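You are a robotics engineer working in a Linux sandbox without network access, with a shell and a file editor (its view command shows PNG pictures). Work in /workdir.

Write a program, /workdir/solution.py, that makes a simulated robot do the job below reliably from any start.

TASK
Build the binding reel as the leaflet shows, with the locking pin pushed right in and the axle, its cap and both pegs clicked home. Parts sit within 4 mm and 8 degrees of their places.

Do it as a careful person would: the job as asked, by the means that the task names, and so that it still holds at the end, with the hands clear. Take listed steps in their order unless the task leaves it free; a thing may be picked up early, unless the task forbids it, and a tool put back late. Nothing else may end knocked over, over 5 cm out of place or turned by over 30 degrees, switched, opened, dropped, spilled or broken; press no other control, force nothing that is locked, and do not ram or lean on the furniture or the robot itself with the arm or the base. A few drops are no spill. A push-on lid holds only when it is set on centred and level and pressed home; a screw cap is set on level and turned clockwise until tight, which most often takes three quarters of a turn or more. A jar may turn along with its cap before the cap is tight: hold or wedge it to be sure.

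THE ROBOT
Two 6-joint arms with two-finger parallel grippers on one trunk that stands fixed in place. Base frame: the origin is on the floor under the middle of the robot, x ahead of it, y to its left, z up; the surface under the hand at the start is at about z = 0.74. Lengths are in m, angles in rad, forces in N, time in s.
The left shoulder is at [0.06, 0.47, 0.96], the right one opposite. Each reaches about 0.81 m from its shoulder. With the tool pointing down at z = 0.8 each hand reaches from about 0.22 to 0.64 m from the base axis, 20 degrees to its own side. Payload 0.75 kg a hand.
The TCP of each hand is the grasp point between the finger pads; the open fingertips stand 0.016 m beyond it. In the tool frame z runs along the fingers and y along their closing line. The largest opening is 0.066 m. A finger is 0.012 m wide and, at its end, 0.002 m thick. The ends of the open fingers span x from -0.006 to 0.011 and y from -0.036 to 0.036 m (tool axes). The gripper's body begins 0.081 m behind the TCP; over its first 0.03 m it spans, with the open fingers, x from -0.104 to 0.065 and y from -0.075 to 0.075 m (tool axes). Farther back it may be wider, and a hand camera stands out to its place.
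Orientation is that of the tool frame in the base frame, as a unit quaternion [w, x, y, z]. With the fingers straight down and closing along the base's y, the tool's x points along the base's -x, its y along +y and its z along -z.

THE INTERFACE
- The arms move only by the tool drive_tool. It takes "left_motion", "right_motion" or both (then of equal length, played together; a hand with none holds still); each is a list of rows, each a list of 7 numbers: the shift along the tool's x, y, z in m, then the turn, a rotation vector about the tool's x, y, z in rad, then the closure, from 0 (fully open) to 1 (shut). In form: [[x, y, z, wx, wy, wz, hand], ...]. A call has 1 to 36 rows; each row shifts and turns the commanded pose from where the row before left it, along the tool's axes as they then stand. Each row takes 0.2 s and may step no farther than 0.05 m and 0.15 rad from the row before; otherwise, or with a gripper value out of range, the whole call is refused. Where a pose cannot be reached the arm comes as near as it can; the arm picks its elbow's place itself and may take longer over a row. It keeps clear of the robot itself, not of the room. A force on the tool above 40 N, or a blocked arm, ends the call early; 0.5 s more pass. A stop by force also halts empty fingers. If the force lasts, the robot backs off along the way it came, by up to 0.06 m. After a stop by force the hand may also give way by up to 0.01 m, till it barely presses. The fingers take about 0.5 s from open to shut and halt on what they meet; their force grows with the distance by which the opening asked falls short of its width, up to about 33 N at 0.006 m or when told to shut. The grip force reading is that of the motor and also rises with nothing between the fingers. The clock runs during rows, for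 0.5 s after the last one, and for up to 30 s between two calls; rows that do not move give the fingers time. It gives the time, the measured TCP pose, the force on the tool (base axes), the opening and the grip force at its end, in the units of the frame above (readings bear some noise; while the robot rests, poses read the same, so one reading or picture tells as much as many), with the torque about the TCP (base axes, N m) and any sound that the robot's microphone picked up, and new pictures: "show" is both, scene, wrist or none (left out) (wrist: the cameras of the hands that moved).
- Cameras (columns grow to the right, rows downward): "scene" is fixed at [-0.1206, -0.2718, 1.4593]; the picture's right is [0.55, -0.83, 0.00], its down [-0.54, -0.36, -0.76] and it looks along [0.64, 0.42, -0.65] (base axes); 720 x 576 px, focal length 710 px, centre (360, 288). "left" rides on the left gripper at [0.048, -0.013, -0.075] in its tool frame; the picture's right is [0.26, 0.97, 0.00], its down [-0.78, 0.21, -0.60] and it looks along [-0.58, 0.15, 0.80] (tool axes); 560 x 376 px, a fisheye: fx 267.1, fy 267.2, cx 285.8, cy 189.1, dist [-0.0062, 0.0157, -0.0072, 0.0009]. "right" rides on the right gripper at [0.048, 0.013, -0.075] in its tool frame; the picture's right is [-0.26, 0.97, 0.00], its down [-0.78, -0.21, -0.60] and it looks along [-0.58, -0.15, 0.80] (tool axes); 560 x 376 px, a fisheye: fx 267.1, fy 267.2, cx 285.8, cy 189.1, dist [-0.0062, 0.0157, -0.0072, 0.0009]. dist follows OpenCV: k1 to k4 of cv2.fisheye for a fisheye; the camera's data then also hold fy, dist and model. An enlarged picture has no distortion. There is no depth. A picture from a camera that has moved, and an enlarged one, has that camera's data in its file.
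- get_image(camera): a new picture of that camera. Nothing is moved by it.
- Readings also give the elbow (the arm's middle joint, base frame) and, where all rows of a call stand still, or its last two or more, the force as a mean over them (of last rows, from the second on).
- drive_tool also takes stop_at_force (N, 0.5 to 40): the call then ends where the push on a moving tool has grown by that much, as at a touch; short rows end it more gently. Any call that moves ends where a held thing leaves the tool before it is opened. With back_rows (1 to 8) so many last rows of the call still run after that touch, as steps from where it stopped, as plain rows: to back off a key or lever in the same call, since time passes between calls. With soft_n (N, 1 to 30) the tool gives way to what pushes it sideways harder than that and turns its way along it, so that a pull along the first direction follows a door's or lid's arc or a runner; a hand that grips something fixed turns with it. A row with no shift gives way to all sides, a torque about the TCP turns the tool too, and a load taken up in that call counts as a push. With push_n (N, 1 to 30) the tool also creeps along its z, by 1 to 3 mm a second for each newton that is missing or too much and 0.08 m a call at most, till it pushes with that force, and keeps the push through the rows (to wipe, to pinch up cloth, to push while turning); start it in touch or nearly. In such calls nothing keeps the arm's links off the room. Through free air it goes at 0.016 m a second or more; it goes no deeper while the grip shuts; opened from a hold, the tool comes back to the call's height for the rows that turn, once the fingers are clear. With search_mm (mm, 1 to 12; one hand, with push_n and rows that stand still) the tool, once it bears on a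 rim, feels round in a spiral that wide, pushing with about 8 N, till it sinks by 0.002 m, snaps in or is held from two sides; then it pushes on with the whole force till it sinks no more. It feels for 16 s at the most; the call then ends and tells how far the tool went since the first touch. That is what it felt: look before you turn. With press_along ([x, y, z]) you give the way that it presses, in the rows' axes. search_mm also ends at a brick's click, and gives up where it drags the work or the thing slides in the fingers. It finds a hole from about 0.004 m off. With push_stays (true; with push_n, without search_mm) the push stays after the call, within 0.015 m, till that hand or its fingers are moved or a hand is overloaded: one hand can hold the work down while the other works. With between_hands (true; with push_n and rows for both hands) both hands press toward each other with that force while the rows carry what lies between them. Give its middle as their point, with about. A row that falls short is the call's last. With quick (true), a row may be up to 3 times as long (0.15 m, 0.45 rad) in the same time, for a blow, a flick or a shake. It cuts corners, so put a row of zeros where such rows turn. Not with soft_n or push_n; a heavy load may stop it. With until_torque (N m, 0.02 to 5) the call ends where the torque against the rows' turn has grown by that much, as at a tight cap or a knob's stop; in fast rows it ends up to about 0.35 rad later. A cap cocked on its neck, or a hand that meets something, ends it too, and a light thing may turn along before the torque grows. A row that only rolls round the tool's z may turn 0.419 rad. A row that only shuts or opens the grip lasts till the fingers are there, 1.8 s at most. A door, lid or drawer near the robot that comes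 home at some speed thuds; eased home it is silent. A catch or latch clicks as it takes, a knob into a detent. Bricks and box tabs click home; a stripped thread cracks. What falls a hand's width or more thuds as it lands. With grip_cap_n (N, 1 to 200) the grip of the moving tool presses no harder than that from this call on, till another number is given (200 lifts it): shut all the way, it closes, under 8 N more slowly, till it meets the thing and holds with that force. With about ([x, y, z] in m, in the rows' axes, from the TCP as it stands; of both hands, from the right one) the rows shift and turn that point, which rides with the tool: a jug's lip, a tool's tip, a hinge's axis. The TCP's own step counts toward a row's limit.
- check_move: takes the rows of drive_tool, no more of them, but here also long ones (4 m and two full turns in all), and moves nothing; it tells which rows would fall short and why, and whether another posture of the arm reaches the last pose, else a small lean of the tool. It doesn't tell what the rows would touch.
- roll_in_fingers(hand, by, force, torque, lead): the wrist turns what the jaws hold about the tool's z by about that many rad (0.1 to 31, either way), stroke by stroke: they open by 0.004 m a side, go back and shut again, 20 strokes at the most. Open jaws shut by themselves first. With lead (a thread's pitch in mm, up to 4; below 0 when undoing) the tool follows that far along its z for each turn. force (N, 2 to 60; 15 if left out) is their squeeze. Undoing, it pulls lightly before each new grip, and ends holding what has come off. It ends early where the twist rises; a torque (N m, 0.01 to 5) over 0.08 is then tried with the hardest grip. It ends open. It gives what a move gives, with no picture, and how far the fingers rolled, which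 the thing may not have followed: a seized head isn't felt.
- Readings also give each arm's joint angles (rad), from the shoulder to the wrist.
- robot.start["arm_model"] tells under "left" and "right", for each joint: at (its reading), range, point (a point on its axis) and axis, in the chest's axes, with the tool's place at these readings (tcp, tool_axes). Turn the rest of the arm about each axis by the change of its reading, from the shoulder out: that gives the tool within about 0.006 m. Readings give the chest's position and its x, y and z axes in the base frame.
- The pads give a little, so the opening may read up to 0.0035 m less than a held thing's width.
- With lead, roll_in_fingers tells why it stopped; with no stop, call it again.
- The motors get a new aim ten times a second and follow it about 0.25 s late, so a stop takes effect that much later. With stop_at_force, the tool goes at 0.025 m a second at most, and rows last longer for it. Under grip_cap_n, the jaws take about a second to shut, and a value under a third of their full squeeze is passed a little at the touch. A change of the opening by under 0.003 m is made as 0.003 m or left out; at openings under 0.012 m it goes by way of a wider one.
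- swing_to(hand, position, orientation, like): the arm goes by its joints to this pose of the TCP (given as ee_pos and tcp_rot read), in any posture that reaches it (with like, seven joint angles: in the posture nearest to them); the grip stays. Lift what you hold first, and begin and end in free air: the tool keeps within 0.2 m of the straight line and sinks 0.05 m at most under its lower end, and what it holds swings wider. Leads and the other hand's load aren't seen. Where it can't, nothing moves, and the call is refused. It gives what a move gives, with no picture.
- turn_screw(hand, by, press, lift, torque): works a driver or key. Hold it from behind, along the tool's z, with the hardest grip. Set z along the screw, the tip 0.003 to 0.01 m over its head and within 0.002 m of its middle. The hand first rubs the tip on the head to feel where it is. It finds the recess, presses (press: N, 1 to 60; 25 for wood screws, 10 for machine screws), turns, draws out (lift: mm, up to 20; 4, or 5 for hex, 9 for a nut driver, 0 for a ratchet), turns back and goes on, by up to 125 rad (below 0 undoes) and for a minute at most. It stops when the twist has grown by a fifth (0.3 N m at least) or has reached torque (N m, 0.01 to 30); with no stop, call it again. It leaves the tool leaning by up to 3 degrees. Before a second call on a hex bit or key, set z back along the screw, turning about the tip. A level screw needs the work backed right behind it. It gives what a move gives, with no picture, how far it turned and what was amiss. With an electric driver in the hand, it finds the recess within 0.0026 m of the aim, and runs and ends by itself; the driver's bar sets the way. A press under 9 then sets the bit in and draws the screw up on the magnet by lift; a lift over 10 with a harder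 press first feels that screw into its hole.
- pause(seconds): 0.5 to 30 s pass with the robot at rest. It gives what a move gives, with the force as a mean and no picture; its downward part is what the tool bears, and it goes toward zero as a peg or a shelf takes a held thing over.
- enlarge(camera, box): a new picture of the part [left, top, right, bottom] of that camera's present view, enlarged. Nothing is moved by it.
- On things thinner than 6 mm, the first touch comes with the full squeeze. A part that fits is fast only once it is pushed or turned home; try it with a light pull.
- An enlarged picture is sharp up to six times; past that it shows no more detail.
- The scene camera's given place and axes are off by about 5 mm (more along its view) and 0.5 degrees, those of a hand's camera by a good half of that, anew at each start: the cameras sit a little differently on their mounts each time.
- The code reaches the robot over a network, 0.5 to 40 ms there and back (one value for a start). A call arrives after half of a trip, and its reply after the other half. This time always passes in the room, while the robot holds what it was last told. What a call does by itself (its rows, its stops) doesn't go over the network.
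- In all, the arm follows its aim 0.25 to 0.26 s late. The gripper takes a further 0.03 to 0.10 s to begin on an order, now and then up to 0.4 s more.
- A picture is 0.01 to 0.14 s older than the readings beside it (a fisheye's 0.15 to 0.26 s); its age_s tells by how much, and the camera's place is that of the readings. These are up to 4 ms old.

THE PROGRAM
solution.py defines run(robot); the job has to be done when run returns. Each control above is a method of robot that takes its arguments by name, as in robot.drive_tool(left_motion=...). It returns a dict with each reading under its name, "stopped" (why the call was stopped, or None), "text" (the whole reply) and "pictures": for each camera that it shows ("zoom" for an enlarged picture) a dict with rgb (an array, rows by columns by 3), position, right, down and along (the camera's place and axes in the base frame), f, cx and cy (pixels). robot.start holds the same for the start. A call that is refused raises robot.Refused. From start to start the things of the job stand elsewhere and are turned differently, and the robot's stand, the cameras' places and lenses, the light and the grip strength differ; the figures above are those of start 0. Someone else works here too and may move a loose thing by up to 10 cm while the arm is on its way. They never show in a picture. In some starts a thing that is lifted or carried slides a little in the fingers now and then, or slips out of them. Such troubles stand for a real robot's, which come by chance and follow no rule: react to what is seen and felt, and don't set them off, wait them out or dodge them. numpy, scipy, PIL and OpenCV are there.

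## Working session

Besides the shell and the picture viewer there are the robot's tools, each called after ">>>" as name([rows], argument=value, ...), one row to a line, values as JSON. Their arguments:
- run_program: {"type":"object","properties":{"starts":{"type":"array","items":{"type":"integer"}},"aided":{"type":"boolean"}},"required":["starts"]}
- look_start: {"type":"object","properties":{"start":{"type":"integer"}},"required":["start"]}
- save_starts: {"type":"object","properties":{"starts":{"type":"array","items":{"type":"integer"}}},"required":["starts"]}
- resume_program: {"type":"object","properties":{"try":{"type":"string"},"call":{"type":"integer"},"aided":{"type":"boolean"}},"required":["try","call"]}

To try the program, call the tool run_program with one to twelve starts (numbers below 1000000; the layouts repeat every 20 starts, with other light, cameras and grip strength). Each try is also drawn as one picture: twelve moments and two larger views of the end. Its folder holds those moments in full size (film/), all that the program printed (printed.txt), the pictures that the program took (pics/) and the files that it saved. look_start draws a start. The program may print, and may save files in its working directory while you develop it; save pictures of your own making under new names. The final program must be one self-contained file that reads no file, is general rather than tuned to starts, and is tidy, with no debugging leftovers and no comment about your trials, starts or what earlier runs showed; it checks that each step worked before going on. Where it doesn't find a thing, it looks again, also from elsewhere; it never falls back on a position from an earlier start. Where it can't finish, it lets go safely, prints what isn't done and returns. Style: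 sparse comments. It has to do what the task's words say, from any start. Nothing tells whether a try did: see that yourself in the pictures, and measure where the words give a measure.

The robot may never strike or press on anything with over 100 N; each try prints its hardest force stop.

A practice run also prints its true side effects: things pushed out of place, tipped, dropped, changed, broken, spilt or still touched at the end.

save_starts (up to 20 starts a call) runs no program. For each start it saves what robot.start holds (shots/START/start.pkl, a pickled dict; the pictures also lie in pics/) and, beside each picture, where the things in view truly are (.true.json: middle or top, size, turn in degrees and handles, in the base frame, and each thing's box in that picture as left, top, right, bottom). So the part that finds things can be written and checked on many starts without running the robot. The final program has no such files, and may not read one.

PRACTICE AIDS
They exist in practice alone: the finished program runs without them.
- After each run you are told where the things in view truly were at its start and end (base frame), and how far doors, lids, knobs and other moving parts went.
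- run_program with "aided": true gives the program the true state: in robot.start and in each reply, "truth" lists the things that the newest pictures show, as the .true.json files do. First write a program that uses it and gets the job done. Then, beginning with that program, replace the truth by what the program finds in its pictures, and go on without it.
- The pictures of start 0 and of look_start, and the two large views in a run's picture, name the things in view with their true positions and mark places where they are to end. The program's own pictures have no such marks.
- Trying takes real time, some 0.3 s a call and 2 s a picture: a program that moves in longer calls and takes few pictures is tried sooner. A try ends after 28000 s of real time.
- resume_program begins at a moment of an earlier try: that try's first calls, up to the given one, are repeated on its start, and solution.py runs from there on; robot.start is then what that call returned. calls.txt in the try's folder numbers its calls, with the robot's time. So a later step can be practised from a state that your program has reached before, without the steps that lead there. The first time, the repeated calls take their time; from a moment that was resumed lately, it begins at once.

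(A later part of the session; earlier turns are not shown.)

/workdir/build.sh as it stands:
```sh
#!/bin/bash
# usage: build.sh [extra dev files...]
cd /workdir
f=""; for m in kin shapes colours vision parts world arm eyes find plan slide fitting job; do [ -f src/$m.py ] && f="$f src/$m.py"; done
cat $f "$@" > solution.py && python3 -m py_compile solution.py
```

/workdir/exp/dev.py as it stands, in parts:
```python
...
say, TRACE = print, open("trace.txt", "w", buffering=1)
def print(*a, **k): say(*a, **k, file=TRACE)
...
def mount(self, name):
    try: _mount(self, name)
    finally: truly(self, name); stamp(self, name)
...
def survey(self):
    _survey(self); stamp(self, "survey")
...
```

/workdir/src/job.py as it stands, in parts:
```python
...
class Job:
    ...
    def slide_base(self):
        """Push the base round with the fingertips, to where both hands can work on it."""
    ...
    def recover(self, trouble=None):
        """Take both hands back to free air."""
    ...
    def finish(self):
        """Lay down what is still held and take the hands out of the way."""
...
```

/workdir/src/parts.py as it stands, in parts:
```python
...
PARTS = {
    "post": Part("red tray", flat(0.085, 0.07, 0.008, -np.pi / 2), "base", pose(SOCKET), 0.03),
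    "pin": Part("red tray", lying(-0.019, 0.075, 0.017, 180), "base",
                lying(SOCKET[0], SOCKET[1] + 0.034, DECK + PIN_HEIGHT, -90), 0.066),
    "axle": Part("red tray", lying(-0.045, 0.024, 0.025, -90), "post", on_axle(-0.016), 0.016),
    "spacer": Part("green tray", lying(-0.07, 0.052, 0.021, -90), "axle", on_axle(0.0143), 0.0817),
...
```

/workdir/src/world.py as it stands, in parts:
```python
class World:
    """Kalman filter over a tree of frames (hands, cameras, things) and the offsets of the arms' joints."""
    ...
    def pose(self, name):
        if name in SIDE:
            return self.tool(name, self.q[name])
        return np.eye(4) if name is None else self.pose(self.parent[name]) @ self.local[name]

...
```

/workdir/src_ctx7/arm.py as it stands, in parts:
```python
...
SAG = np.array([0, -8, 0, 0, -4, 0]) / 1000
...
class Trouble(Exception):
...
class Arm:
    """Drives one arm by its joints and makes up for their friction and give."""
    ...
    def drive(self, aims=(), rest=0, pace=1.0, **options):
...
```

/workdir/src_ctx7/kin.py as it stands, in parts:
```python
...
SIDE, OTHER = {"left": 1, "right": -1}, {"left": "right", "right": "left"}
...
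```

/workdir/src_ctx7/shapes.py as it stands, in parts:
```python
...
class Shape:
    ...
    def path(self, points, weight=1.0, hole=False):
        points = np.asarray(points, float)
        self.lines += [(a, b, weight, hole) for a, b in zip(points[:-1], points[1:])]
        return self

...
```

```bash
cd /workdir; cat src/fitting.py src/parts.py; cat exp/dev.py exp/inject.py exp/pool_all.py
```

```text
CLICKS = "axle", "cap", "first peg", "second peg"


def place_on_host(name, place):
    host = PARTS[name].host
    return place if host == "base" else inv(PARTS[host].place) @ place


class Thrust:
    """One hand moving a part along the line that leads to its seat."""

    def __init__(self, job, hand, name, place):
        self.job, self.world, self.arm, self.hand, self.name = job, job.world, job.arms[hand], hand, name
        self.part, self.local, job.worker = PARTS[name], place_on_host(name, place), hand

    @property
    def seat(self):
        return self.world.pose(self.part.host) @ self.local

    @property
    def off(self):
        """Where the point that bears the force is from its last place, in the seat's axes."""
        return at(inv(self.seat) @ self.arm.pose, self.point) - at(self.grasp, self.point)

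    def tool(self, P):
        return self.seat @ P @ self.grasp

    def press(self, steps):
        """Take the part through (pose, force along its way) steps."""
        reply = self.arm.press([(self.tool(P), -self.seat[:3, 2] * force) for P, force in steps], self.point)
        print("  press", round(steps[-1][0][2, 3] * 1000, 1), steps[-1][1], "off", self.off * 1000, "F", reply[self.hand + "_contact_force"] @ self.seat[:3, :3], "W" * (len(steps) > 5))

    def advance(self, depth):
        """Go on to that distance from the seat in light steps; tells whether the part got there."""
        stuck = 0
        while (before := self.off[2]) > depth + 0.0015:
            if stuck > 3:
                return False
            if stuck:
                self.press(self.coax(before - 0.002, stuck))
            else:
                self.press([(along(max(before - 0.005, depth)), 1.5)])
            stuck = 0 if before - self.off[2] > 0.0012 else stuck + 1
        return True

    def click(self, count):
        """Press ever harder till more than `count` clicks have been heard."""
        if self.name not in CLICKS or self.world.clicks > count:
            return
        helper = self.part.host != "base" and self.job.hold_down(OTHER[self.hand], self.seat[:3, 3])
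        for force in (4, 7, 9, 11, 13, 16, 19, 22):
            self.press([(along(self.off[2] - 0.0015), force)])
            if self.world.clicks > count or self.off[2] < -0.012:
                break
        self.arm.relax()
        if helper:
            helper.relax()
            helper.leave(raised(helper.pose, 0.04))


class Push(Thrust):
    """Shut fingertips pushing a part the rest of its way."""

    point = TIP

    def __init__(self, job, name):
        place = job.world.pose(PARTS[name].host) @ place_on_host(name, PARTS[name].place)
        score, (hand, self.grasp) = plan_push(job.world, name, place)
        print("push", name, hand, round(score, 2), (place @ self.grasp)[:3, 2])
        if score <= 0:
            raise Trouble(f"no room to push the {name} home")
        super().__init__(job, hand, name, PARTS[name].place)

    def coax(self, depth, level):
        return [(along(depth), 1.5 + 1.2 * level)]

    def run(self, count):
        job = self.job
        job.park(OTHER[self.hand])
        self.arm.grip(0)
        job.go(self.hand, self.tool(along(job.proud(self.name) + 0.03)))
        job.look_at(self.hand, self.name)
        self.arm.trim(self.tool(along(job.proud(self.name) + 0.005)), TIP, 0.001, self.seat[:3, 2])
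        self.advance(-0.002)
        self.click(count)
        job.assume(self.name, max(self.off[2], 0))
        self.arm.leave(self.tool(along(self.off[2] + 0.035)))


class Fitting(Thrust):
    """One hand putting the part that it holds into its place."""

    def __init__(self, job, hand, name, place):
        super().__init__(job, hand, name, place)
        self.nose, self.cameras = Z * SHAPES[name].corners[:, 2].min(), ["scene", hand]

    @property
    def grasp(self):
        return inv(self.world.local[self.name])

    @property
    def point(self):
        return at(self.world.local[self.name], self.nose)

    @property
    def mouth(self):
        return at(self.seat, self.nose + Z * self.part.stroke)

    def look(self, cameras):
        """The cameras that saw both the part and what takes it."""
        self.job.check_grip(self.hand, self.name)
        self.world.shake(self.name)
        middle = (self.mouth + at(self.world.pose(self.name), self.nose)) / 2
        radius = max(0.035, np.abs(SHAPES[self.name].corners[:, :2]).max() * 1.25)
        return [camera for camera in cameras
                if {self.name, self.part.host} <= self.job.look_at(camera, self.name, (middle, radius))]

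    def coax(self, depth, level):
        circle = 0.001 * (level + 0.3) * np.exp(1j * np.linspace(0, 2 * np.pi, 9))
        return [(pose(p), 1.5 + 0.5 * level) for p in spatial(np.r_[circle, 0], depth)]

    def entry(self, height):
        """The part's pose before its hole. The post's foot has no lead-in, so it goes in by one corner."""
        return self.cornered(0.0022, height, 1) if self.name == "post" else along(self.part.stroke + height)

    def cornered(self, inset, height, lean):
        corner = np.array([0.012, 0.02, 0])
        tilt = rot(np.array([-0.065, 0.11, 0]) * lean)
        return pose(corner + (-inset, -inset, self.part.stroke + height), tilt) @ pose(-corner)

    def call_helper(self):
        """Bring the other hand's camera to where it sees what this hand's camera can't."""
        other, axis = OTHER[self.hand], self.seat[:3, 2]
        first = unit(self.mouth - self.world.pose(self.hand + " camera")[:3, 3])
        blind = unit(first - axis * (first @ axis))
        path = plan_view(self.world, other, self.mouth, 0.17, [self.name, self.part.host],
                         lambda sight: 0.1 + np.linalg.norm(np.cross(sight, blind)) ** 2)
        if path:
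            self.job.route(other, path)
            self.cameras = [other, "scene", self.hand]

    def line_up(self):
        for _ in range(4):
            seen = self.look(self.cameras)
            if len(seen) < 2 and len(self.cameras) < 3:
                self.call_helper()
                seen = self.look(self.cameras)
            if not seen:
                return False
            miss = self.off - at(self.entry(0.003), self.nose) + self.nose
            print("  miss", miss * 1000, step_of(self.seat @ self.entry(0), self.world.pose(self.name))[3:] * 57.3, seen)
            if np.hypot(*miss[:2]) < 0.0012 and abs(miss[2]) < 0.0025:
                break
            left = self.arm.trim(self.tool(self.entry(0.003)), self.point, 0.0006, self.seat[:3, 2])
            print("  trim", left * 1000)
            if np.linalg.norm(miss) < 0.008 and left < 0.0014:
                break
        return True

    def engage(self):
        """Lead the part a little way into its hole; tells whether it went."""
        stroke = self.part.stroke
        if self.name == "post":
            self.press([(self.cornered(0.0022, -0.002, 1), 0.5)])
            self.press([(self.cornered(-0.003, -0.004, 1), 1.5)])
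            self.press([(self.cornered(-0.002, -0.006, 0.6), 2), (self.cornered(-0.001, -0.009, 0.2), 2)])
        else:
            self.press([(along(stroke), 0), (along(stroke - 0.002), 0.5)])
        if not self.advance(stroke - 0.008):
            return False
        self.look([self.hand])
        print("  engaged", self.off * 1000)
        return self.off[2] < stroke - 0.003 and np.hypot(*self.off[:2]) < 0.005

    def release(self):
        arm, back = self.arm, standoff(self.name, self.grasp)
        depth = max(self.off[2], 0)
        arm.relax()
        arm.grip(self.job.width[self.hand] + 0.009)
        self.job.assume(self.name, depth)
        arm.haven = arm.pose @ along(-back)
        arm.leave(arm.haven)

    def run(self, count):
        """Put the part in and let go of it."""
        job, short = self.job, SHORT.get(self.name, 0)
        job.go(self.hand, self.tool(self.entry(0.03)))
        if not self.look([self.hand]) and not self.look(["scene"]):
            self.call_helper()
            if not self.look(self.cameras[:1]):
                job.search("base", job.spot("base")[0])
                job.slide_base()
                raise Trouble(f"the {self.name} and its place couldn't be seen together")
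        for attempt in range(4):
            self.arm.line(self.tool(self.entry(0.007)), 0.3)
            if attempt == 1:
                self.call_helper()
            if self.line_up() and self.engage() and (self.advance(short) or self.off[2] < short + 0.005):
                break
        else:
            raise Trouble(f"the {self.name} won't go in")
        try:
            if not short:
                self.press([(along(self.off[2] - 0.003), 3)])
            self.click(count)
        finally:
            self.release()


TABLE, TRAY, DECK = 0.74, 0.748, 0.022
SOCKET = np.array([-0.08, 0.022, DECK])
PEG_HOLES = np.array([[-0.05, -0.062, DECK], [0.002, -0.062, DECK]])
PIN_HEIGHT, AXLE_HEIGHT = 0.015, 0.1
TIP = np.array([0.0037, 0.0, 0.0164])


def span(middle, half):
    return middle - half, middle + half


def base_shape():
    x, y, _ = SOCKET
    s = Shape().box(span(0, 0.13), span(0, 0.085), (0.002, DECK), WALNUT, foot=0.4)
    s.box(span(x, 0.0237), span(y, 0.0317), (DECK, 0.0517), WALNUT, foot=0.3, sides=0.6)
    s.frame(span(x, 0.0124), span(y, 0.0205), 0.0517, hole=True)
    for k in (1, -1):
        s.bore((x, y + k * 0.0317, DECK + PIN_HEIGHT), Y, 0.005, 0.4)
    for hole in PEG_HOLES:
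        s.bore(hole, Z, 0.0042)
    return s


def post_shape():
    s = Shape().box(span(0, 0.0119), span(0, 0.0199), (0, 0.12), WOOD)
    s.bore((0, 0.0199, PIN_HEIGHT), Y, 0.0048).bore((0, -0.0199, PIN_HEIGHT), Y, 0.0048)
    return s.bore((0.0122, 0, AXLE_HEIGHT), X, 0.013).bore((0.0122, 0, AXLE_HEIGHT), X, 0.0054, 0.6)


def wheel(radius, half, colour, bevel, mouth):
    s = Shape().rod(span(0, half), radius, colour, (bevel, bevel))
    return s.bore(Z * half, Z, mouth).bore(-Z * half, Z, mouth)


def peg_shape():
    s = Shape().rod((0.012, 0.042), 0.007, WOOD).rod((0, 0.012), 0.004, WOOD, (0.0015, 0), (1, 0))
    return s.rod((0.042, 0.056), 0.004, WOOD, (0, 0.0015), (0, 1))


def bar_shape():
    s = Shape().box(span(0, 0.0379), span(0, 0.0108), (0, 0.0119), WALNUT, foot=0.5)
    return s.bore((0.026, 0, 0.0119), Z, 0.0046).bore((-0.026, 0, 0.0119), Z, 0.0046)


def tray_shape(colour, cradles):
    s = Shape(0.0008).block(span(0, 0.145), span(0, 0.12), (0, 0.008), colour)
    for k in (1, -1):
        s.block(span(k * 0.1475, 0.0025), span(0, 0.125), (0, 0.009), WOOD)
        s.block(span(0, 0.15), span(k * 0.1225, 0.0025), (0, 0.009), WOOD)
    for x, y, dx, dy, top in np.array(cradles) / 1000:
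        s.block(span(x, dx), span(y, dy), (0.008, top), WOOD)
    s.frame(span(0, 0.15), span(0, 0.125), 0.009, 0.5).frame(span(0, 0.15), span(0, 0.125), 0, 0.3)
    return s.frame(span(0, 0.145), span(0, 0.12), 0.009)


def crank_shape():
    return wheel(0.055, 0.004, YELLOW, 0.0015, 0.007).block(span(0.036, 0.008), span(0, 0.008), (0.004, 0.03), WOOD)


SHAPES = {
    # The cradles' blocks: middle, half size and top, in mm.
    "red tray": tray_shape(PINK, [
        (85, 70, 29, 21, 28), (100, -20, 10, 10, 24), (100, -80, 10, 10, 24), (-96, 75, 7, 12, 13),
        (-33, 68.5, 4, 2.5, 17), (-33, 81.5, 4, 2.5, 17), (-54.5, -4, 4, 4, 26), (-35.5, -4, 4, 4, 26),
        (-54.5, -70, 4, 4, 26), (-35.5, -70, 4, 4, 26)]),
    "green tray": tray_shape(GREEN, [
        (-70, 52, 16, 7, 13), (-70, 52, 6, 14, 13.5), (-70, -29, 16, 8, 13.5), (-70, -30, 6, 16, 13.5),
        (75, 81, 20, 10, 30), (75, 81, 30, 4, 14), (75, 14, 15, 22, 23), (75, 14, 26, 15, 14),
        (75, -54, 20, 10, 30), (75, -54, 30, 4, 14)]),
    "base": base_shape(),
    "post": post_shape(),
    "pin": Shape().rod((0, 0.066), 0.004, BRASS, (0.0015, 0), (1, 0)).rod((0.066, 0.086), 0.009, RED, (0, 0.002)),
    "axle": Shape().rod((0, 0.104), 0.005, ANY, (0.0015, 0.0015)).rod((0.016, 0.0205), 0.008, ANY),
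    "spacer": wheel(0.013, 0.008, BLACK, 0.0008, 0.007),
    "plain disc": wheel(0.055, 0.004, TEAL, 0.0015, 0.007),
    "roll": wheel(0.0377, 0.016, RED, 0, 0.013),
    "crank disc": crank_shape(),
    "cap": Shape(0.00025).rod((0, 0.018), 0.0137, RED, (0.0007, 0.0007)).bore((0, 0, 0), Z, 0.0067)
                         .rod((0.018, 0.0198), 0.0073, RED, ends=(0, 0.5)),
    "first peg": peg_shape(),
    "second peg": peg_shape(),
    "bar": bar_shape(),
}
KNUCKLE = ((-21, -30), (20, -30), (25, -35), (27.5, -42), (26.5, -49), (21, -56), (18, -81), (-21, -81), (-27, -44))


@lru_cache(256)
def hand_shape(gap_mm):
    s = Shape()
    for k in (1, -1):
        def spot(x, y, z):
            return TIP[0] + x / 1000, k * (gap_mm / 2 + y + 0.1 * (16.4 - z)) / 1000, z / 1000
        s.hull([spot(x, y, 16.4) for x in (-4.8, 4.8) for y in (0.2, 1.2)]
               + [spot(x, y, -30) for x, y in ((-21, 0.2), (19.7, 0.2), (-15, 17.6), (14, 17.6))], BLACK)
        s.hull([spot(x * narrow, y, z) for x, z in KNUCKLE for y, narrow in ((0.2, 1), (19, 0.72))], BLACK)
        s.path([spot(-21.6, 0, -30), spot(-5, 0, 16.4), spot(5, 0, 16.4), spot(20, 0, -30)])
        s.path([spot(4.4, 0, -30), spot(-1.35, 0, -1.25), spot(-11.6, 0, -30)], hole=True)
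    s.block(span(0, 0.033), span(0, 0.076), (-0.11, -0.081), BLACK)
    s.block((0.033, 0.065), span(0, 0.036), (-0.105, -0.07), BLACK)
    s.block((-0.121, -0.033), span(0, 0.028), (-0.152, -0.085), BLACK)
    return s.block(span(0, 0.033), span(0, 0.033), (-0.225, -0.11), BLACK)


def arm_shape(hand, q):
    root, _, elbow, wrist = chain(hand, q)[1][:4]
    return Shape().beam(root, elbow, 0.045).beam(elbow, wrist, 0.035)


def lying(x, y, z, heading):
    """A round part with its z level at that heading and its x pointing down."""
    return flat(x, y, z, np.radians(heading)) @ pose(R=rot(Y * np.pi / 2))


def on_axle(height):
    return lying(SOCKET[0] + 0.012 + height, SOCKET[1], DECK + AXLE_HEIGHT, 0)


# Each part goes in along its -z: where it waits, its place on the base, and how far from that it first engages.
Part = namedtuple("Part", "tray cradle host place stroke")
PARTS = {
    "post": Part("red tray", flat(0.085, 0.07, 0.008, -np.pi / 2), "base", pose(SOCKET), 0.03),
    "pin": Part("red tray", lying(-0.019, 0.075, 0.017, 180), "base",
                lying(SOCKET[0], SOCKET[1] + 0.034, DECK + PIN_HEIGHT, -90), 0.066),
    "axle": Part("red tray", lying(-0.045, 0.024, 0.025, -90), "post", on_axle(-0.016), 0.016),
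    "spacer": Part("green tray", lying(-0.07, 0.052, 0.021, -90), "axle", on_axle(0.0143), 0.0817),
    "plain disc": Part("green tray", lying(0.075, 0.081, 0.063, -90), "axle", on_axle(0.0263), 0.0657),
    "roll": Part("green tray", lying(0.075, 0.014, 0.046, -90), "axle", on_axle(0.0463), 0.0577),
    "crank disc": Part("green tray", lying(0.075, -0.054, 0.063, -90), "axle", on_axle(0.0663), 0.0257),
    "cap": Part("green tray", lying(-0.07, -0.02, 0.022, -90), "axle", on_axle(0.0715), 0.0165),
    "first peg": Part("red tray", pose((0.1, -0.02, 0.008)), "base", pose(PEG_HOLES[0] - 0.012 * Z), 0.012),
    "second peg": Part("red tray", pose((0.1, -0.08, 0.008)), "base", pose(PEG_HOLES[1] - 0.012 * Z), 0.012),
    "bar": Part("red tray", None, "base", pose(PEG_HOLES.mean(0) + 0.03 * Z), 0.014),
}


import pickle, time, os
np.set_printoptions(suppress=True, precision=2, linewidth=200)
say, TRACE = print, open("trace.txt", "w", buffering=1)
def print(*a, **k): say(*a, **k, file=TRACE)
T0 = time.time()
MM = np.array([1e3] * 3 + [57.3] * 3)
TRUE = {"reel base": "base", "reel post": "post", "locking pin": "pin", "binding roll": "roll", "guide bar": "bar",
        "reel axle": "axle", "axle cap": "cap", "guide peg": "peg", "green parts tray": "green tray", "red parts tray": "red tray"}


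class Spy:
    """Development wrapper: counts calls and keeps replies."""
    def __init__(self, robot, n=0):
        self.r, self.n, self.start, self.Refused, self.truth, self.log = robot, n, robot.start, robot.Refused, {}, []
        self.note(robot.start)

    def note(self, reply):
        for t in reply.get("truth") or []:
            self.truth[TRUE.get(t["name"], t["name"])] = dict(t, n=self.n)
        if "t" in reply:
            self.last = reply

    def __getattr__(self, name):
        if name.startswith("__"): raise AttributeError(name)
        def call(**kw):
            self.n += 1
            if time.time() - T0 > 7000 or self.last["t"] > 3500: raise TimeoutError("dev limit")
            reply = getattr(self.r, name)(**kw)
            self.note(reply)
            self.log.append((self.n, name, kw, {k: v for k, v in reply.items() if k != "pictures"}))
            odd = [l for l in reply["text"].split("\n") if not l.startswith(("t:", "left_e", "right_e", "left_mean", "right_mean", "left_tcp", "right_tcp", "left_con", "right_con", "left_mom", "right_mom", "left_fin", "right_fin", "left_grip_f", "right_grip_f", "left_joint", "right_joint", "chest", "left joints", "right joints", "stops so far"))] if "t" in reply else []
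            if odd: print("   #%d" % self.n, name, odd, reply["stopped"] or "")
            return reply
        return call

    def __getstate__(self):
        return {}


def true_flat(spy, name):
    t = spy.truth[name]
    yaw = np.radians(t["yaw"])
    if "tray" in name: yaw = wrap(2 * (yaw + np.pi / 2)) / 2
    return flat(t["centre"][0], t["centre"][1], TABLE, yaw)


def overlay(pic, items, others=()):
    im = np.ascontiguousarray(np.clip(pic.rgb, 0, 255).astype(np.uint8)[..., ::-1])
    for k, (shape, M) in enumerate(items):
        e = visible_edges(pic, shape, M, [o for j, o in enumerate(items) if j != k] + list(others), 4.0)
        if len(e["p"]):
            o, s = edge_peaks(pic, e, 3, 1)
            for p, oo, ss in zip(e["px"], o[:, 0], s[:, 0]):
                x, y = np.round(p).astype(int)
                im[y:y + 2, x:x + 2] = (0, 255, 0) if abs(oo) < 1.5 and ss > .15 else (255, 0, 255)
    return im


_match, _look, _shoot, _find, _mount, _slide, _survey, _init = Eyes.match, Eyes.look, Eyes.shoot, Eyes.sightings, Job.mount, Job.slide_base, Job.survey, Job.__init__
def match(self, camera, pics, name, *a, **k):
    M = self.world.between(camera + " camera", name)[0]
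    f = _match(self, camera, pics, name, *a, **k)
    d = step_of(M, f.pose) * MM if f else 0
    self.notes.append(f"{name} {f.share:.2f}/{f.firm:.2f}/{f.support:.0f} {np.linalg.norm(d[:3]):.1f}mm {np.linalg.norm(d[3:]):.1f}d" if f else name + " -")
    return f
def small(w): return dict(w.__dict__, P=w.P.astype(np.float32))
def shoot(self, camera, *a, **k):
    self.notes = []
    pics = _shoot(self, camera, *a, **k)
    os.makedirs("looks", exist_ok=True)
    jpg = lambda p: cv2.imencode(".jpg", np.clip(p.rgb, 0, 255).round().astype(np.uint8)[..., ::-1], [cv2.IMWRITE_JPEG_QUALITY, 97, cv2.IMWRITE_JPEG_SAMPLING_FACTOR, cv2.IMWRITE_JPEG_SAMPLING_FACTOR_444])[1]
    pickle.dump((camera, self.world.__dict__, [dict(p.__dict__, rgb=jpg(p), tone=None) for p in pics]), open("looks/%04d.pkl" % self.robot.n, "wb"))
    return pics
def look(self, camera, *a, **k):
    seen = _look(self, camera, *a, **k)
    print(f" #{self.robot.n} {camera[0]}:", "; ".join(self.notes))
    pickle.dump(small(self.world), open("looks/%04d.after" % self.robot.n, "wb"))
    return seen
def find(self, camera, name, *a, **k):
    seen = _find(self, camera, name, *a, **k)
    t = self.robot.truth.get("peg" if "peg" in name else name); V = self.world.pose(camera + " camera")
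    print(f" #{self.robot.n} find {camera[0]} {name} {bool(seen)}", *[f"{f.share:.2f}/{f.firm:.2f}/{f.support:.0f} {(at(V @ f.pose, SHAPES[name].middle) * 1000).round()}" for f in seen[:3]], "true", t and t["centre"], t and t.get("tilt"))
    return seen
_confirm = Eyes.confirm
def confirm(self, *a):
    ok = _confirm(self, *a)
    pickle.dump(small(self.world), open("looks/%04d.after" % self.robot.n, "wb"))
    return ok
Eyes.confirm = confirm
def stamp(job, tag):
    print(f"== {tag} call {job.robot.n} t {job.robot.last['t']} real {time.time() - T0:.0f} cpu {time.process_time():.0f}")
def mount(self, name):
    try: _mount(self, name)
    finally: truly(self, name); stamp(self, name)
def slide(self):
    _slide(self); stamp(self, "slid")
def survey(self):
    _survey(self); stamp(self, "survey")
def init(self, robot):
    _init(self, Spy(robot)); JOBS.append(self)
JOBS = []
Eyes.match, Eyes.look, Eyes.shoot, Eyes.sightings, Job.mount, Job.slide_base, Job.survey, Job.__init__ = match, look, shoot, find, mount, slide, survey, init


def truly(job, name):
    spy = job.robot
    if "base" not in spy.truth: return
    B = true_flat(spy, "base")
    t = spy.truth.get("peg" if "peg" in name else name)
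    if t: print("  TRUE", name, "age", spy.n - t["n"], (at(inv(B), t["centre"]) - at(PARTS[name].place, SHAPES[name].middle)) * 1000, "tilt", t["tilt"], "base", spy.truth["base"]["centre"], spy.truth["base"]["yaw"])


_run = run
def run(robot):
    import traceback
    try:
        _run(robot)
        say(*[l[:150] for l in open("trace.txt") if l.startswith(("Giving", "Trying"))][-4:], "END")
    except BaseException:
        print(traceback.format_exc()); say("FAILED", traceback.format_exc().split("\n")[-2])
    pickle.dump(JOBS[0].robot.log, open("log.pkl", "wb"))
    stamp(JOBS[0], "end")

START = int(os.getcwd().split("start")[-1])
RNG = np.random.default_rng(START + 1000)
TO_DROP = list(RNG.choice(POOL, N_DROP, replace=False))
say("drops", TO_DROP)
DROP = {}
_attach, _follow = World.attach, Arm.follow
def attach(self, name, parent):
    _attach(self, name, parent)
    if parent in SIDE and name in TO_DROP:
        TO_DROP.remove(name); DROP[parent] = "lift" if RNG.random() < .2 else "route"
def follow(self, path, pace=1.0, tries=4):
    plan = DROP.get(self.hand)
    if plan == "lift" or (plan and len(path) == 21):
        del DROP[self.hand]
        k = int(RNG.integers(1, len(path) - 1)) if len(path) > 2 else 1
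        _follow(self, path[:k], pace)
        self.closure = float(1 - min(self.gap + .016, .066) / .066)
        self.drive([q + SAG for q in path[k:k + 2]], 2, pace)
        self.grip(0)
        print("INJECTED", plan, k, self.pose[:3, 3])
        raise Trouble("injected drop")
    return _follow(self, path, pace, tries)
World.attach, Arm.follow = attach, follow

def _run(robot):
    job, failed = Job(robot), []
    job.survey(); job.slide_base()
    for name in PARTS:
        if PARTS[name].host in failed or (name == "bar" and any("peg" in f for f in failed)) or (name == "pin" and "post" in failed):
            failed.append(name); continue
        try:
            job.mount(name)
        except Trouble as t:
            say("GAVE UP", name, t); print("GAVE UP", name, t); failed.append(name)
            job.recover(); job.finish()
    job.finish()
    say("failed", failed)

POOL, N_DROP = list(PARTS), 4
```

```bash
cd /workdir; cat tmp/p4.py; cat tmp/p5.py; cat src/world.py; ./build.sh; (time python3 tmp/p4.py 0 1 3 9 > tmp/p4a.txt 2>&1 &) ; time python3 tmp/p4.py 10 12 16 19 > tmp/p4b.txt 2>&1; sleep 20; cat tmp/p4a.txt tmp/p4b.txt | cut -c1-220
```

```text
# nominal plans, with hold-down for the grip and for the push
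exec(open('/workdir/tmp/p1.py').read().split("if __na"+"me__=='__main__':\n  for s in map")[0])
rest=lambda W,h: W.joints_for(h,aim((0.3,0.47*SIDE[h]-0.05,1.04),-Z,Y))
for s in map(int,sys.argv[1:]):
    W=world_of(s)
    if W is None: print(s,'no tray'); continue
    W.local['base']=base_station(W); print(s,W.local['base'][:2,3],np.degrees(yaw_of(W.local['base'])).round(),end=' '); t=time.time()
    for n,p in PARTS.items():
        for h in SIDE: W.q[h]=rest(W,h)
        sc,ch=Choices(W,n).pick(W.pose(n))
        if not ch: print(n,'NONE',end=' '); W.put(n,'base',p.place,doubt(1,1)); continue
        h,G=ch; s2,place=plan_place(W,h,n,G)
        print(f'{n[:3]}{h[0].upper()}{sc/max(s2,.01):.1f}/{s2:.1f}',end='')
        W.put(n,'base',p.place,doubt(1,1)); seat=W.pose(n)
        ps,(ph,PG)=plan_push(W,n,seat); print(f' p{ph[0]}{ps:.1f}',end='')
        if n in('axle','cap'):
            for hh,T,gap in ((h,W.pose('base')@place@G.pose,G.width),(ph,seat@PG,0)):
                for k in SIDE: W.q[k]=rest(W,k)
                W.q[hh]=W.joints_for(hh,T); W.gap[hh]=gap; t1=time.time()
                print(' HD%.1f'%plan_hold_down(W,OTHER[hh],seat[:3,3])[0],end=''); W.gap[hh]=.066
        print(end=' | ')
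    print('%.0fs'%(time.time()-t),flush=True)
# coverage of dropped parts
exec(open('/workdir/tmp/p1.py').read().split("if __na"+"me__=='__main__':\n  for s in map")[0])
rest=lambda W,h: W.joints_for(h,aim((0.3,0.47*SIDE[h]-0.05,1.04),-Z,Y))
def dropped(name,seed):
    rng=np.random.default_rng(seed); s=int(rng.choice([0,1,2,3,4,5,10,11,12,13,16,19]))
    W=world_of(s); G=W.pose('green tray'); W.local['base']=STATION.setdefault(s,None) if STATION.get(s) is not None else base_station(W); STATION[s]=W.local['base']
    for h in SIDE: W.q[h]=rest(W,h)
    for n,p in PARTS.items():
        if n==name: break
        W.put(n,'base',p.place,doubt(1,1))
    a,b=W.pose(name)[:3,3],(W.pose('base')@PARTS[name].place@along(PARTS[name].stroke))[:3,3]
    W.put(name,None,NOWHERE,doubt(1,1)); bodies=W.bodies(); R=resting_poses(name)
    downs=np.array([T[2,:3] for T in R]); kinds=np.unique(downs.round(2),axis=0); k=kinds[rng.integers(len(kinds))]
    if 'peg' in name or name=='post': k=kinds[np.abs(kinds[:,2])<.5][rng.integers((np.abs(kinds[:,2])<.5).sum())]
    R=[T for T,d in zip(R,downs) if np.allclose(d.round(2),k)]
    while True:
        p=a+rng.uniform()*(b-a)+rng.normal(size=3)*.04; p[2]=support_height(bodies,p)
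        T=pose(p)@R[rng.integers(len(R))]; P=at(raised(T,.0005),SHAPES[name].skin)
        low=at(T,SHAPES[name].corners); 
        if all(sh.clearance(at(inv(N),P)).min()>0 for o,(sh,N) in bodies.items() if o!=name) and abs(p[0]-G[0,3])<.19 and all(support_height(bodies,p+.5*(c-p))==p[2] for c in low[::5]): break
    W.put(name,None,T,doubt(1,1)); return s,W,k
STATION={}
def chain_of(W,name):
    sc,ch=Choices(W,name).pick(W.pose(name))
    if not ch: return 'NONE'
    out=''; h,G=ch
    for i in range(4):
        out+=h[0].upper(); W.put(name,h,inv(G.pose),doubt(1,1)); W.gap[h]=G.width; W.gap[OTHER[h]]=.066
        s2=plan_place(W,h,name,G)[0]
        if s2>0: return out+'%.1f'%s2
        sc,ch=Choices(W,name).hand_over()
        if not ch: return out+'-NOPASS'
        h,G=OTHER[h],ch[1]
    return out+'LOOP'
if __name__=='__main__':
  for name in sys.argv[2:]:
    print(name,end=': ',flush=True); t=time.time()
    for seed in range(int(sys.argv[1])):
        s,W,k=dropped(name,seed); p=W.pose(name)[:3,3]; r=chain_of(W,name)
        print(r+(f'[{seed} L{s} {k} {p}]' if 'NO' in r or 'LOOP' in r else ''),end=' ',flush=True)
    print('%.0fs'%(time.time()-t))


class World:
    """Kalman filter over a tree of frames (hands, cameras, things) and the offsets of the arms' joints."""

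    WOBBLE = doubt(0.8, 0.25)

    def __init__(self, start):
        self.q = {hand: read_joints(start, hand) for hand in SIDE}
        self.gap = {hand: start[hand + "_finger_gap"] for hand in SIDE}
        self.offsets = {hand: np.zeros(6) for hand in SIDE}
        self.local, self.parent, self.slot, self.clicks = {}, {}, {}, 0
        self.P = np.zeros((0, 0))
        for hand in SIDE:
            self.reset(hand + " joints", np.diag([0.022, 0.02, 0.022, 0.045, 0.04, 0.06]) ** 2)
            self.put(hand, None, np.eye(4), self.WOBBLE)

    def reset(self, name, cov):
        if name not in self.slot:
            self.slot[name] = slice(len(self.P), len(self.P) + 6)
            self.P = np.pad(self.P, (0, 6))
        i = self.slot[name]
        self.P[i] = self.P[:, i] = 0
        self.P[i, i] = cov

    def put(self, name, parent, T, cov):
        self.local[name], self.parent[name] = T, parent
        self.reset(name, cov)

    def loosen(self, name, cov):
        self.P[self.slot[name], self.slot[name]] += cov

    def play(self, name):
        """The covariance of a small move that a thing can make unnoticed, where it now is."""
        parent, T = self.parent[name], self.local[name]
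        if parent in SIDE:
            return carried(doubt((1.2, 0.15, 1.2), (0.5, 2.5, 0.5)), inv(T) @ pose(TIP))
        if name not in PARTS:
            return doubt((1.5, 1.5, 0.02), (0.02, 0.02, 0.6))
        if parent != PARTS[name].host:
            return carried(doubt((1.5, 1.5, 0.3), (0.7, 0.7, 2)), pose(R=T[:3, :3].T))
        if name == "post":
            return carried(doubt(0.2, (0.6, 1.2, 0.4)), along(PIN_HEIGHT))
        return doubt((0.2, 0.2, 0.2 if name == "axle" else 1.5), (0.7, 0.7, 0.1))

    def shake(self, *names):
        for name in names:
            self.loosen(name, self.play(name))

    def read(self, reply):
        """Take in new readings. What the joint offsets don't explain of a hand's place changes as it moves."""
        self.clicks += "snap" in reply["text"] or "click" in reply["text"]
        for hand in SIDE:
            q, i = read_joints(reply, hand), self.slot[hand]
            keep = np.exp(-max(np.linalg.norm(q - self.q[hand]) - 0.003, 0) / 0.8)
            self.P[i] *= keep
            self.P[:, i] *= keep
            self.loosen(hand, (1 - keep ** 2) * self.WOBBLE)
            self.local[hand] = stepped(np.eye(4), keep * step_of(np.eye(4), self.local[hand]))
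            self.q[hand], self.gap[hand] = q, reply[hand + "_finger_gap"]

    def tool(self, hand, q):
        return fk(hand, q + self.offsets[hand]) @ self.local[hand]

    def joints_for(self, hand, T, margin=0.0):
        q = ik(hand, T @ inv(self.local[hand]), margin)
        return None if q is None else q - self.offsets[hand]

    def pose(self, name):
        if name in SIDE:
            return self.tool(name, self.q[name])
        return np.eye(4) if name is None else self.pose(self.parent[name]) @ self.local[name]

    def bodies(self):
        found = {name: (shape, self.pose(name)) for name, shape in SHAPES.items() if name in self.local}
        for hand in SIDE:
            found[hand] = hand_shape(round(self.gap[hand] * 1000)), self.pose(hand)
            found[hand + " arm"] = arm_shape(hand, self.q[hand] + self.offsets[hand]), np.eye(4)
        return found

    def family(self, name):
        """A thing and all that it carries."""
        return [name] + [member for child, parent in self.parent.items() if parent == name for member in self.family(child)]

    def slope(self, name):
        """How the frame shifts and turns, in its own axes, with each of the filter's states."""
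        if name is None:
            return np.zeros((6, len(self.P)))
        J = adjoint(inv(self.local[name])) @ self.slope(self.parent[name])
        J[:, self.slot[name]] = np.eye(6)
        if name in SIDE:
            back = np.kron(np.eye(2), self.pose(name)[:3, :3].T)
            J[:, self.slot[name + " joints"]] = back @ jacobian(name, self.q[name] + self.offsets[name])
        return J

    def relation(self, a, b):
        M = inv(self.pose(a)) @ self.pose(b)
        return M, self.slope(b) - adjoint(inv(M)) @ self.slope(a)

    def between(self, a, b):
        """The pose of b in the frame of a, and its covariance in the axes of b."""
        M, J = self.relation(a, b)
        return M, J @ self.P @ J.T

    def attach(self, name, parent):
        (M, J), i = self.relation(parent, name), self.slot[name]
        self.P[i] = J @ self.P
        self.P[:, i] = self.P @ J.T
        self.local[name], self.parent[name] = M, parent

    def observe(self, a, b, seen):
        local, offsets, x = dict(self.local), dict(self.offsets), np.zeros(len(self.P))
        soften = np.linalg.inv(np.eye(6) + seen.info @ doubt(0.08, 0.06))
        info, pull = soften @ seen.info, soften @ seen.pull
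        for _ in range(3):
            M, J = self.relation(a, b)
            gain = self.P @ J.T @ np.linalg.inv(np.eye(6) + info @ J @ self.P @ J.T)
            x = gain @ (pull + info @ (J @ x - step_of(seen.pose, M)))
            self.local = {name: stepped(T, x[self.slot[name]]) for name, T in local.items()}
            self.offsets = {hand: offsets[hand] + x[self.slot[hand + " joints"]] for hand in SIDE}
        self.P -= gain @ info @ J @ self.P
        self.P = (self.P + self.P.T) / 2
0 [0.45 0.13] 174.0 posL1.1/0.8 pl0.8 | pinL0.5/0.5 pl0.4 | axlL1.3/1.0 pl0.9 HD3.4 HD1.4 | spaR1.2/0.5 pl0.4 | plaR1.0/0.7 pl0.4 | rolR1.1/0.3 pl0.7 | craR1.3/0.4 pl0.6 | capR1.1/0.4 pl0.5 HD4.0 HD0.5 | firL1.2/0.8 pl0.
1 [0.4  0.11] 174.0 posL1.3/0.9 pl0.9 | pinL0.5/0.5 pl0.5 | axlL1.3/1.0 pl0.8 HD3.8 HD2.0 | spaR1.1/0.5 pl0.4 | plaR1.1/0.8 pl0.4 | rolR1.3/0.3 pl0.7 | craR1.3/0.4 pl0.6 | capR1.1/0.5 pl0.4 HD3.5 HD0.5 | firL1.2/0.8 pl0.
3 [0.44 0.14] 174.0 posL1.2/0.9 pl0.9 | pinL0.6/0.5 pl0.4 | axlL1.3/1.0 pl0.9 HD3.0 HD0.9 | spaR1.1/0.5 pl0.4 | plaR0.9/0.7 pl0.4 | rolR1.1/0.3 pl0.7 | craR1.3/0.4 pl0.6 | capR1.1/0.4 pl0.5 HD3.9 HD0.5 | firL1.2/0.8 pl0.
9 [0.38 0.2 ] -179.0 posL1.3/1.0 pl1.0 | pinL0.7/0.5 pl0.5 | axlL1.3/1.0 pl0.8 HD1.3 HD0.7 | spaR0.9/0.4 pl0.4 | plaL0.8/0.9 pl0.4 | rolR1.0/0.3 pl0.7 | craR1.3/0.4 pl0.6 | capR1.2/0.4 pl0.4 HD3.5 HD1.2 | firL1.2/0.8 pl0
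10 [0.33 0.2 ] -179.0 posL1.3/1.0 pl1.0 | pinL0.6/0.5 pl0.6 | axlL1.3/1.0 pl0.5 HD0.5 HD1.0 | spaR1.2/0.4 pl0.4 | plaL0.9/0.9 pl0.4 | rolR1.1/0.3 pl0.5 | craR1.3/0.4 pl0.3 | capR1.1/0.4 pl0.2 HD2.5 HD0.6 | firL1.2/0.8 pl
12 [0.43 0.21] -179.0 posL1.3/1.0 pl0.9 | pinL0.6/0.5 pl0.5 | axlL1.3/1.0 pl0.8 HD2.8 HD0.8 | spaL0.6/0.5 pl0.4 | plaL0.8/0.9 pl0.4 | rolR0.7/0.2 pl0.7 | craR1.1/0.3 pl0.6 | capR1.1/0.3 pl0.5 HD4.0 HD0.3 | firL1.3/0.8 pl
16 [0.39 0.11] 174.0 posL1.3/0.9 pl0.9 | pinL0.6/0.5 pl0.4 | axlL1.3/1.0 pl0.8 HD2.4 HD2.1 | spaR1.1/0.6 pl0.4 | plaR1.3/0.9 pl0.4 | rolR1.3/0.3 pl0.7 | craR1.3/0.4 pl0.6 | capR1.1/0.5 pl0.4 HD3.5 HD0.6 | firL1.2/0.8 pl0
19 [0.34 0.14] 174.0 posL1.2/1.0 pl1.0 | pinL0.5/0.5 pl0.5 | axlL1.3/1.0 pl0.5 HD0.9 HD1.3 | spaR1.0/0.6 pl0.4 | plaR1.2/0.8 pl0.4 | rolR1.3/0.3 pl0.5 | craR1.3/0.4 pl0.4 | capR1.1/0.5 pl0.2 HD3.3 HD0.5 | firL1.2/0.8 pl0
real	5m50.515s
user	5m47.053s
sys	0m0.697s

real	6m41.971s
user	6m38.098s
sys	0m0.683s
```

```bash
cd /workdir; cat > exp/inject.py <<'EOF'

START = int(os.getcwd().split("start")[-1])
RNG = np.random.default_rng(START + 1000)
TO_DROP = list(RNG.choice(POOL, N_DROP, replace=False))
say("drops", [str(n) for n in TO_DROP])
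DROP = {}
_attach, _follow = World.attach, Arm.follow
def attach(self, name, parent):
    _attach(self, name, parent)
    if parent in SIDE and name in TO_DROP:
        TO_DROP.remove(name); DROP[parent] = "lift" if RNG.random() < .25 else "route"
def follow(self, path, pace=1.0, tries=4):
    plan = DROP.get(self.hand)
    if plan == "lift" or (plan and len(path) == 20):
        del DROP[self.hand]
        k = int(RNG.integers(1, len(path) - 2)) if len(path) > 3 else len(path) - 1
        _follow(self, path[:max(k, 1)], pace)
        self.closure = float(1 - min(self.gap + .016, .066) / .066)
        self.drive([q + SAG for q in path[k:k + 2]], 4, pace)
        print("INJECTED", plan, k, self.pose[:3, 3])
        raise Trouble("injected drop")
    return _follow(self, path, pace, tries)
World.attach, Arm.follow = attach, follow

_lose = Job.lose
class Hopeless(Exception): pass
def lose(self, name):
    try: _lose(self, name)
    except Trouble as t:
        if "nowhere" in str(t): raise Hopeless(str(t))
        raise
Job.lose = lose

def _run(robot):
    job, failed = Job(robot), []
    job.survey(); job.slide_base()
    for name in PARTS:
        if PARTS[name].host in failed or (name == "bar" and any("peg" in f for f in failed)) or (name == "pin" and "post" in failed):
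            failed.append(name); continue
        try:
            job.mount(name)
        except (Trouble, Hopeless) as t:
            say("GAVE UP", name, t); print("GAVE UP", name, t); failed.append(name)
            job.recover(); job.finish()
    job.finish()
    say("failed", failed)
EOF
cat > exp/pool_all.py <<'EOF'

POOL, N_DROP = list(PARTS), 6
EOF
./build.sh exp/dev.py exp/pool_all.py exp/inject.py; cp -r src src_ctx8; cat src/vision.py | sed -n 1,208p
```

```text
class Picture:
    def __init__(self, data, white=(1, 1, 1)):
        self.rgb = np.asarray(data["rgb"], np.float32)[..., :3] / np.asarray(white, np.float32)
        self.tone = np.log(self.rgb + 25)
        self.size = np.array(self.rgb.shape[1::-1])
        self.f = np.array([data["f"], data.get("fy", data["f"])])
        self.centre = np.array([data["cx"], data["cy"]]) - 0.5
        self.dist = np.asarray(data["dist"]) if data.get("model") == "fisheye" else None
        u, _, v = np.linalg.svd(np.c_[data["right"], data["down"], data["along"]])
        self.pose = pose(data["position"], u @ v)

    def reduced(self, k):
        small = copy.copy(self)
        small.size = self.size // k
        w, h = small.size * k
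        small.rgb = cv2.resize(self.rgb[:h, :w], tuple(small.size), interpolation=cv2.INTER_AREA)
        small.tone, small.f, small.centre = np.log(small.rgb + 25), self.f / k, (self.centre + 0.5) / k - 0.5
        return small

    def project(self, p):
        if self.dist is None:
            return p[..., :2] / np.maximum(p[..., 2:], 1e-4) * self.f + self.centre
        r = np.linalg.norm(p[..., :2], axis=-1, keepdims=True) + 1e-9
        a = np.minimum(np.arctan2(r, p[..., 2:]), 1.7)
        return p[..., :2] / r * a * np.polyval(np.r_[self.dist[::-1], 1], a * a) * self.f + self.centre

    def rays(self, px):
        m = (np.asarray(px, float) - self.centre) / self.f
        if self.dist is None:
            return unit(np.concatenate([m, np.ones_like(m[..., :1])], -1))
        r = np.linalg.norm(m, axis=-1, keepdims=True) + 1e-9
        a = r
        for _ in range(5):
            a = r / np.polyval(np.r_[self.dist[::-1], 1], a * a)
        return np.concatenate([m / r * np.sin(a), np.cos(a)], -1)

    def shows(self, px, margin=3):
        ok = ((px > margin) & (px < self.size - 1 - margin)).all(-1)
        if self.dist is not None:
            ok &= np.linalg.norm(px - self.centre, axis=-1) < 0.5 * self.size[0] - margin
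        return ok

    def sample(self, image, px):
        px = px.astype(np.float32)
        return cv2.remap(image, px[..., 0], px[..., 1], cv2.INTER_LINEAR, borderMode=cv2.BORDER_REPLICATE)


def visible_edges(pic, shape, M, others, spacing=4.0):
    """The edge points of a shape at pose M (camera frame) that neither it nor the others hide."""
    eye = inv(M)[:3, 3]
    p, d, weight, hole, edge = shape.edges(eye, spacing * max(np.linalg.norm(eye - shape.middle), 0.05) / pic.f[0])
    c = at(M, p)
    px = pic.project(c)
    along = (pic.project(at(M, p + 1e-4 * d)) - px) / 1e-4
    depth = np.linalg.norm(c, axis=1)
    keep = (c[:, 2] > 0.01) & pic.shows(px) & (np.linalg.norm(along, axis=1) > 0.12 * pic.f[0] / depth)
    p, weight, hole, edge, c, px, along, depth = (a[keep] for a in (p, weight, hole, edge, c, px, along, depth))
    along = unit(along)
    normal = along[:, ::-1] * (1, -1)
    n = len(p)
    rays = np.vstack([unit(c), pic.rays(px - 2.5 * normal), pic.rays(px + 2.5 * normal)])
    near, colour = shape.first_hit(eye, rays @ M[:3, :3])
    keep = near[:n] > depth - 0.0008
    for other, N in others:
        t = other.first_hit(inv(N)[:3, 3], rays @ N[:3, :3])[0].reshape(3, n)
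        keep &= (t[0] > depth - 0.0008) & (t[1:] > depth - 0.004).all(0)
    colour = colour[n:].reshape(2, n).T
    colour[hole] = 0
    grad = np.stack([(normal * (pic.project(c + 1e-5 * a) - px)).sum(1) / 1e-5 for a in M[:3, :3].T], 1)
    J = np.c_[grad, np.cross(p, grad)]
    return {k: v[keep] for k, v in dict(p=p, px=px, normal=normal, along=along, J=J, weight=weight,
                                        colour=colour, edge=edge).items()}


def edge_peaks(pic, e, reach, count=6):
    """For each edge point, offsets and strengths of the likeliest picture edges across it."""
    s = np.arange(-reach - 3, reach + 4)
    line = e["px"][:, None] + s[None, :, None] * e["normal"][:, None]
    a, b, c = (pic.sample(pic.tone, line + k * e["along"][:, None]) for k in (-1.2, 0, 1.2))
    tone = (a + b + c) / 3
    across = np.linalg.norm(tone[:, 2:] - tone[:, :-2], axis=2)
    skew = np.linalg.norm((c - a)[:, :-2] + (c - a)[:, 1:-1] + (c - a)[:, 2:], axis=2) / 3.6
    lo, g, hi = across[:, 1:-3], across[:, 2:-2], across[:, 3:-1]
    offset = s[3:-3] + 0.5 * (lo - hi) / np.minimum(lo - 2 * g + hi, -1e-6)
    strength = ((g > lo) & (g >= hi) & (g > 0.03)) * g * g / (g * g + 0.1 ** 2)
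    strength = strength / (1 + (skew[:, 2:-2] / (0.45 * g + 1e-6)) ** 4) * pic.shows(line[:, 3:-3])
    rgb = np.exp(tone) - 25
    for side, part in enumerate((slice(1, -5), slice(5, -1))):
        for colour in set(e["colour"][:, side]) - {0}:
            i = e["colour"][:, side] == colour
            strength[i] *= 0.05 + 0.95 * looks_like(rgb[i, part], colour)
    best = np.argsort(-strength, axis=1)[:, :count]
    return np.take_along_axis(offset, best, 1), np.take_along_axis(strength, best, 1)


def settle(J, offset, strength, weight, prior, mean, starts, widths):
    """From each start, the pose step that best lays the model's edges on picture edges."""
    x = starts
    outer = (J[:, :, None] * J[:, None, :]).reshape(len(J), 36)
    for width in widths:
        gap = offset - (x @ J.T)[..., None]
        like = strength * np.exp(-0.5 * np.minimum((gap / np.reshape(width, (-1, 1))) ** 2, 60))
        total = like.sum(2) + 0.12
        w = like.sum(2) / total * weight / width ** 2
        pull = (like * offset).sum(2) / total * weight / width ** 2
        H = (w @ outer).reshape(-1, 6, 6)
        x = np.linalg.solve(H + prior, (pull @ J + prior @ mean)[..., None])[..., 0]
    gain = (np.log((like.max(2) + 0.12) / 0.12) * weight).sum(1)
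    return x, gain - 0.5 * np.einsum("ki,ij,kj->k", x - mean, prior, x - mean), H, like.max(2)


def step_of(M, N):
    D = inv(M) @ N
    return np.r_[D[:3, 3], rotvec(D[:3, :3])]


def stepped(M, x):
    return M @ pose(x[:3], rot(x[3:]))


# share: of the edge points that match; firm: the same for the shift that they bear out least.
Fit = namedtuple("Fit", "pose info pull share firm support")


def fit(pics, shape, M0, cov, others=(), tries=40):
    """Fit a shape's pose in the camera frame to the edges in pictures taken from one place.

    Returns a Fit, or None if too little of the shape is in view.
    """
    rng = np.random.default_rng(0)
    prior, root = np.linalg.inv(cov), np.linalg.cholesky(cov)
    M, stage, most = M0, 0, 8
    blur = shape.tolerance / np.linalg.norm(at(M0, shape.middle))
    pics = [pic.reduced(int(np.clip(blur * pic.f[0] + 0.3, 1, 4))) for pic in pics]
    while stage < 3:
        found, coarse = [], 1
        for pic in pics:
            e = visible_edges(pic, shape, M, others, 5.0 if stage == 0 else 3.0)
            if len(e["p"]) < 4:
                continue
            wide = np.percentile(np.linalg.norm(e["J"] @ root, axis=1), 80)
            k = int(min(wide / 9, np.ptp(e["px"], axis=0).max() / 50, most)) if stage == 0 else 1
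            if k > 1:
                pic, wide, coarse = pic.reduced(k), wide / k, max(coarse, k)
                e = visible_edges(pic, shape, M, others, 3.0)
            reach = int(np.clip(3 * wide, 6, 60)) if stage == 0 else 10 - 3 * stage
            if len(e["p"]):
                found.append((e["J"], *edge_peaks(pic, e, reach, 6 if stage == 0 else 3), e["weight"],
                              np.bincount(e["edge"])[e["edge"]], np.linalg.norm(e["J"][:, :3], axis=1)))
        if sum(len(f[0]) for f in found) < 12:
            return None
        J, offset, strength, weight, members, scale = map(np.concatenate, zip(*found))
        data = J, offset, strength, weight / np.sqrt(members), prior, step_of(M, M0)
        if stage == 0:
            spread = np.linalg.norm(J @ root, axis=1)
            x = np.vstack([np.zeros(6), rng.normal(size=(tries - 1, 6)) @ root.T * 1.2])
            x, score = settle(*data, x, [np.hypot(k * np.minimum(spread, 40), 1.3)
                                         for k in (0.4, 0.3, 0.2, 0.12, 0.06, 0.03, 0)])[:2]
            x = x[np.argsort(-score)[:1]]
            x = np.vstack([x, x + rng.normal(size=(tries // 2, 6)) @ root.T * min(0.5, 3 / np.median(spread))])
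            widths = (1.6, 1.3, 1.0, 1.0, 0.8)
        else:
            x, widths = np.zeros((1, 6)), (1.3, 1.0, 0.8, 0.8) if stage == 1 else (0.8, 0.6, 0.6)
        x, score, H, like = settle(*data, x, widths)
        best = np.argmax(score)
        M = stepped(M, x[best])
        if stage == 0 and most > 0 and (coarse > 1 or np.abs(J @ x[best]).max() > 10):
            root, most = np.linalg.cholesky(np.linalg.inv(prior + H[best] / 60)), coarse // 3
        else:
            stage += 1
    gap = offset - (J @ x[best])[:, None]
    gap = np.take_along_axis(gap, np.argmax(strength * np.exp(-gap ** 2), 1)[:, None], 1)[:, 0]
    match = like[best] / (like[best] + 0.12) * weight
    # The points of one edge share their errors, both of the picture and of the shape's measures.
    w = match / (0.3 + members * (0.15 ** 2 + (shape.tolerance * scale) ** 2))
    found, shifts = weight * (like[best] > 0.15), J[:, :3] / scale[:, None]
    firm = np.linalg.eigvals(np.linalg.solve((shifts.T * weight) @ shifts + 1e-6 * np.eye(3), (shifts.T * found) @ shifts))
    return Fit(M, (J.T * w) @ J, (J.T * w) @ gap, found.sum() / weight.sum(), firm.real.min(), match.sum())


def coloured(pic, shape, M, others):
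    """How well the picture has the shape's own colours where the shape would be in sight."""
    px = pic.project(at(M, shape.corners))
    px = np.stack(np.meshgrid(*np.linspace(px.min(0), px.max(0), 40).T), -1).reshape(-1, 2)
    rays = pic.rays(px)
    depth, colour = shape.first_hit(inv(M)[:3, 3], rays @ M[:3, :3])
    shown = np.isfinite(depth) & pic.shows(px)
    for other, N in others:
        shown &= other.first_hit(inv(N)[:3, 3], rays @ N[:3, :3])[0] > depth - 0.002
    rgb = pic.sample(pic.rgb, px[None])
    return sum((looks_like(rgb, c)[0] * shown * (colour == c)).sum() for c in set(colour)) / (shown.sum() + 1)


def adjoint(T):
    R, p = T[:3, :3], T[:3, 3]
    return np.block([[R, np.cross(p, R.T).T], [np.zeros((3, 3)), R]])


def doubt(shift, turn):
    """A pose's covariance from spreads in mm and degrees, one value or one for each axis."""
    return np.diag(np.r_[np.broadcast_to(shift, 3) / 1000, np.radians(np.broadcast_to(turn, 3))] ** 2)


def carried(cov, T):
    A = adjoint(T)
    return A @ cov @ A.T
```

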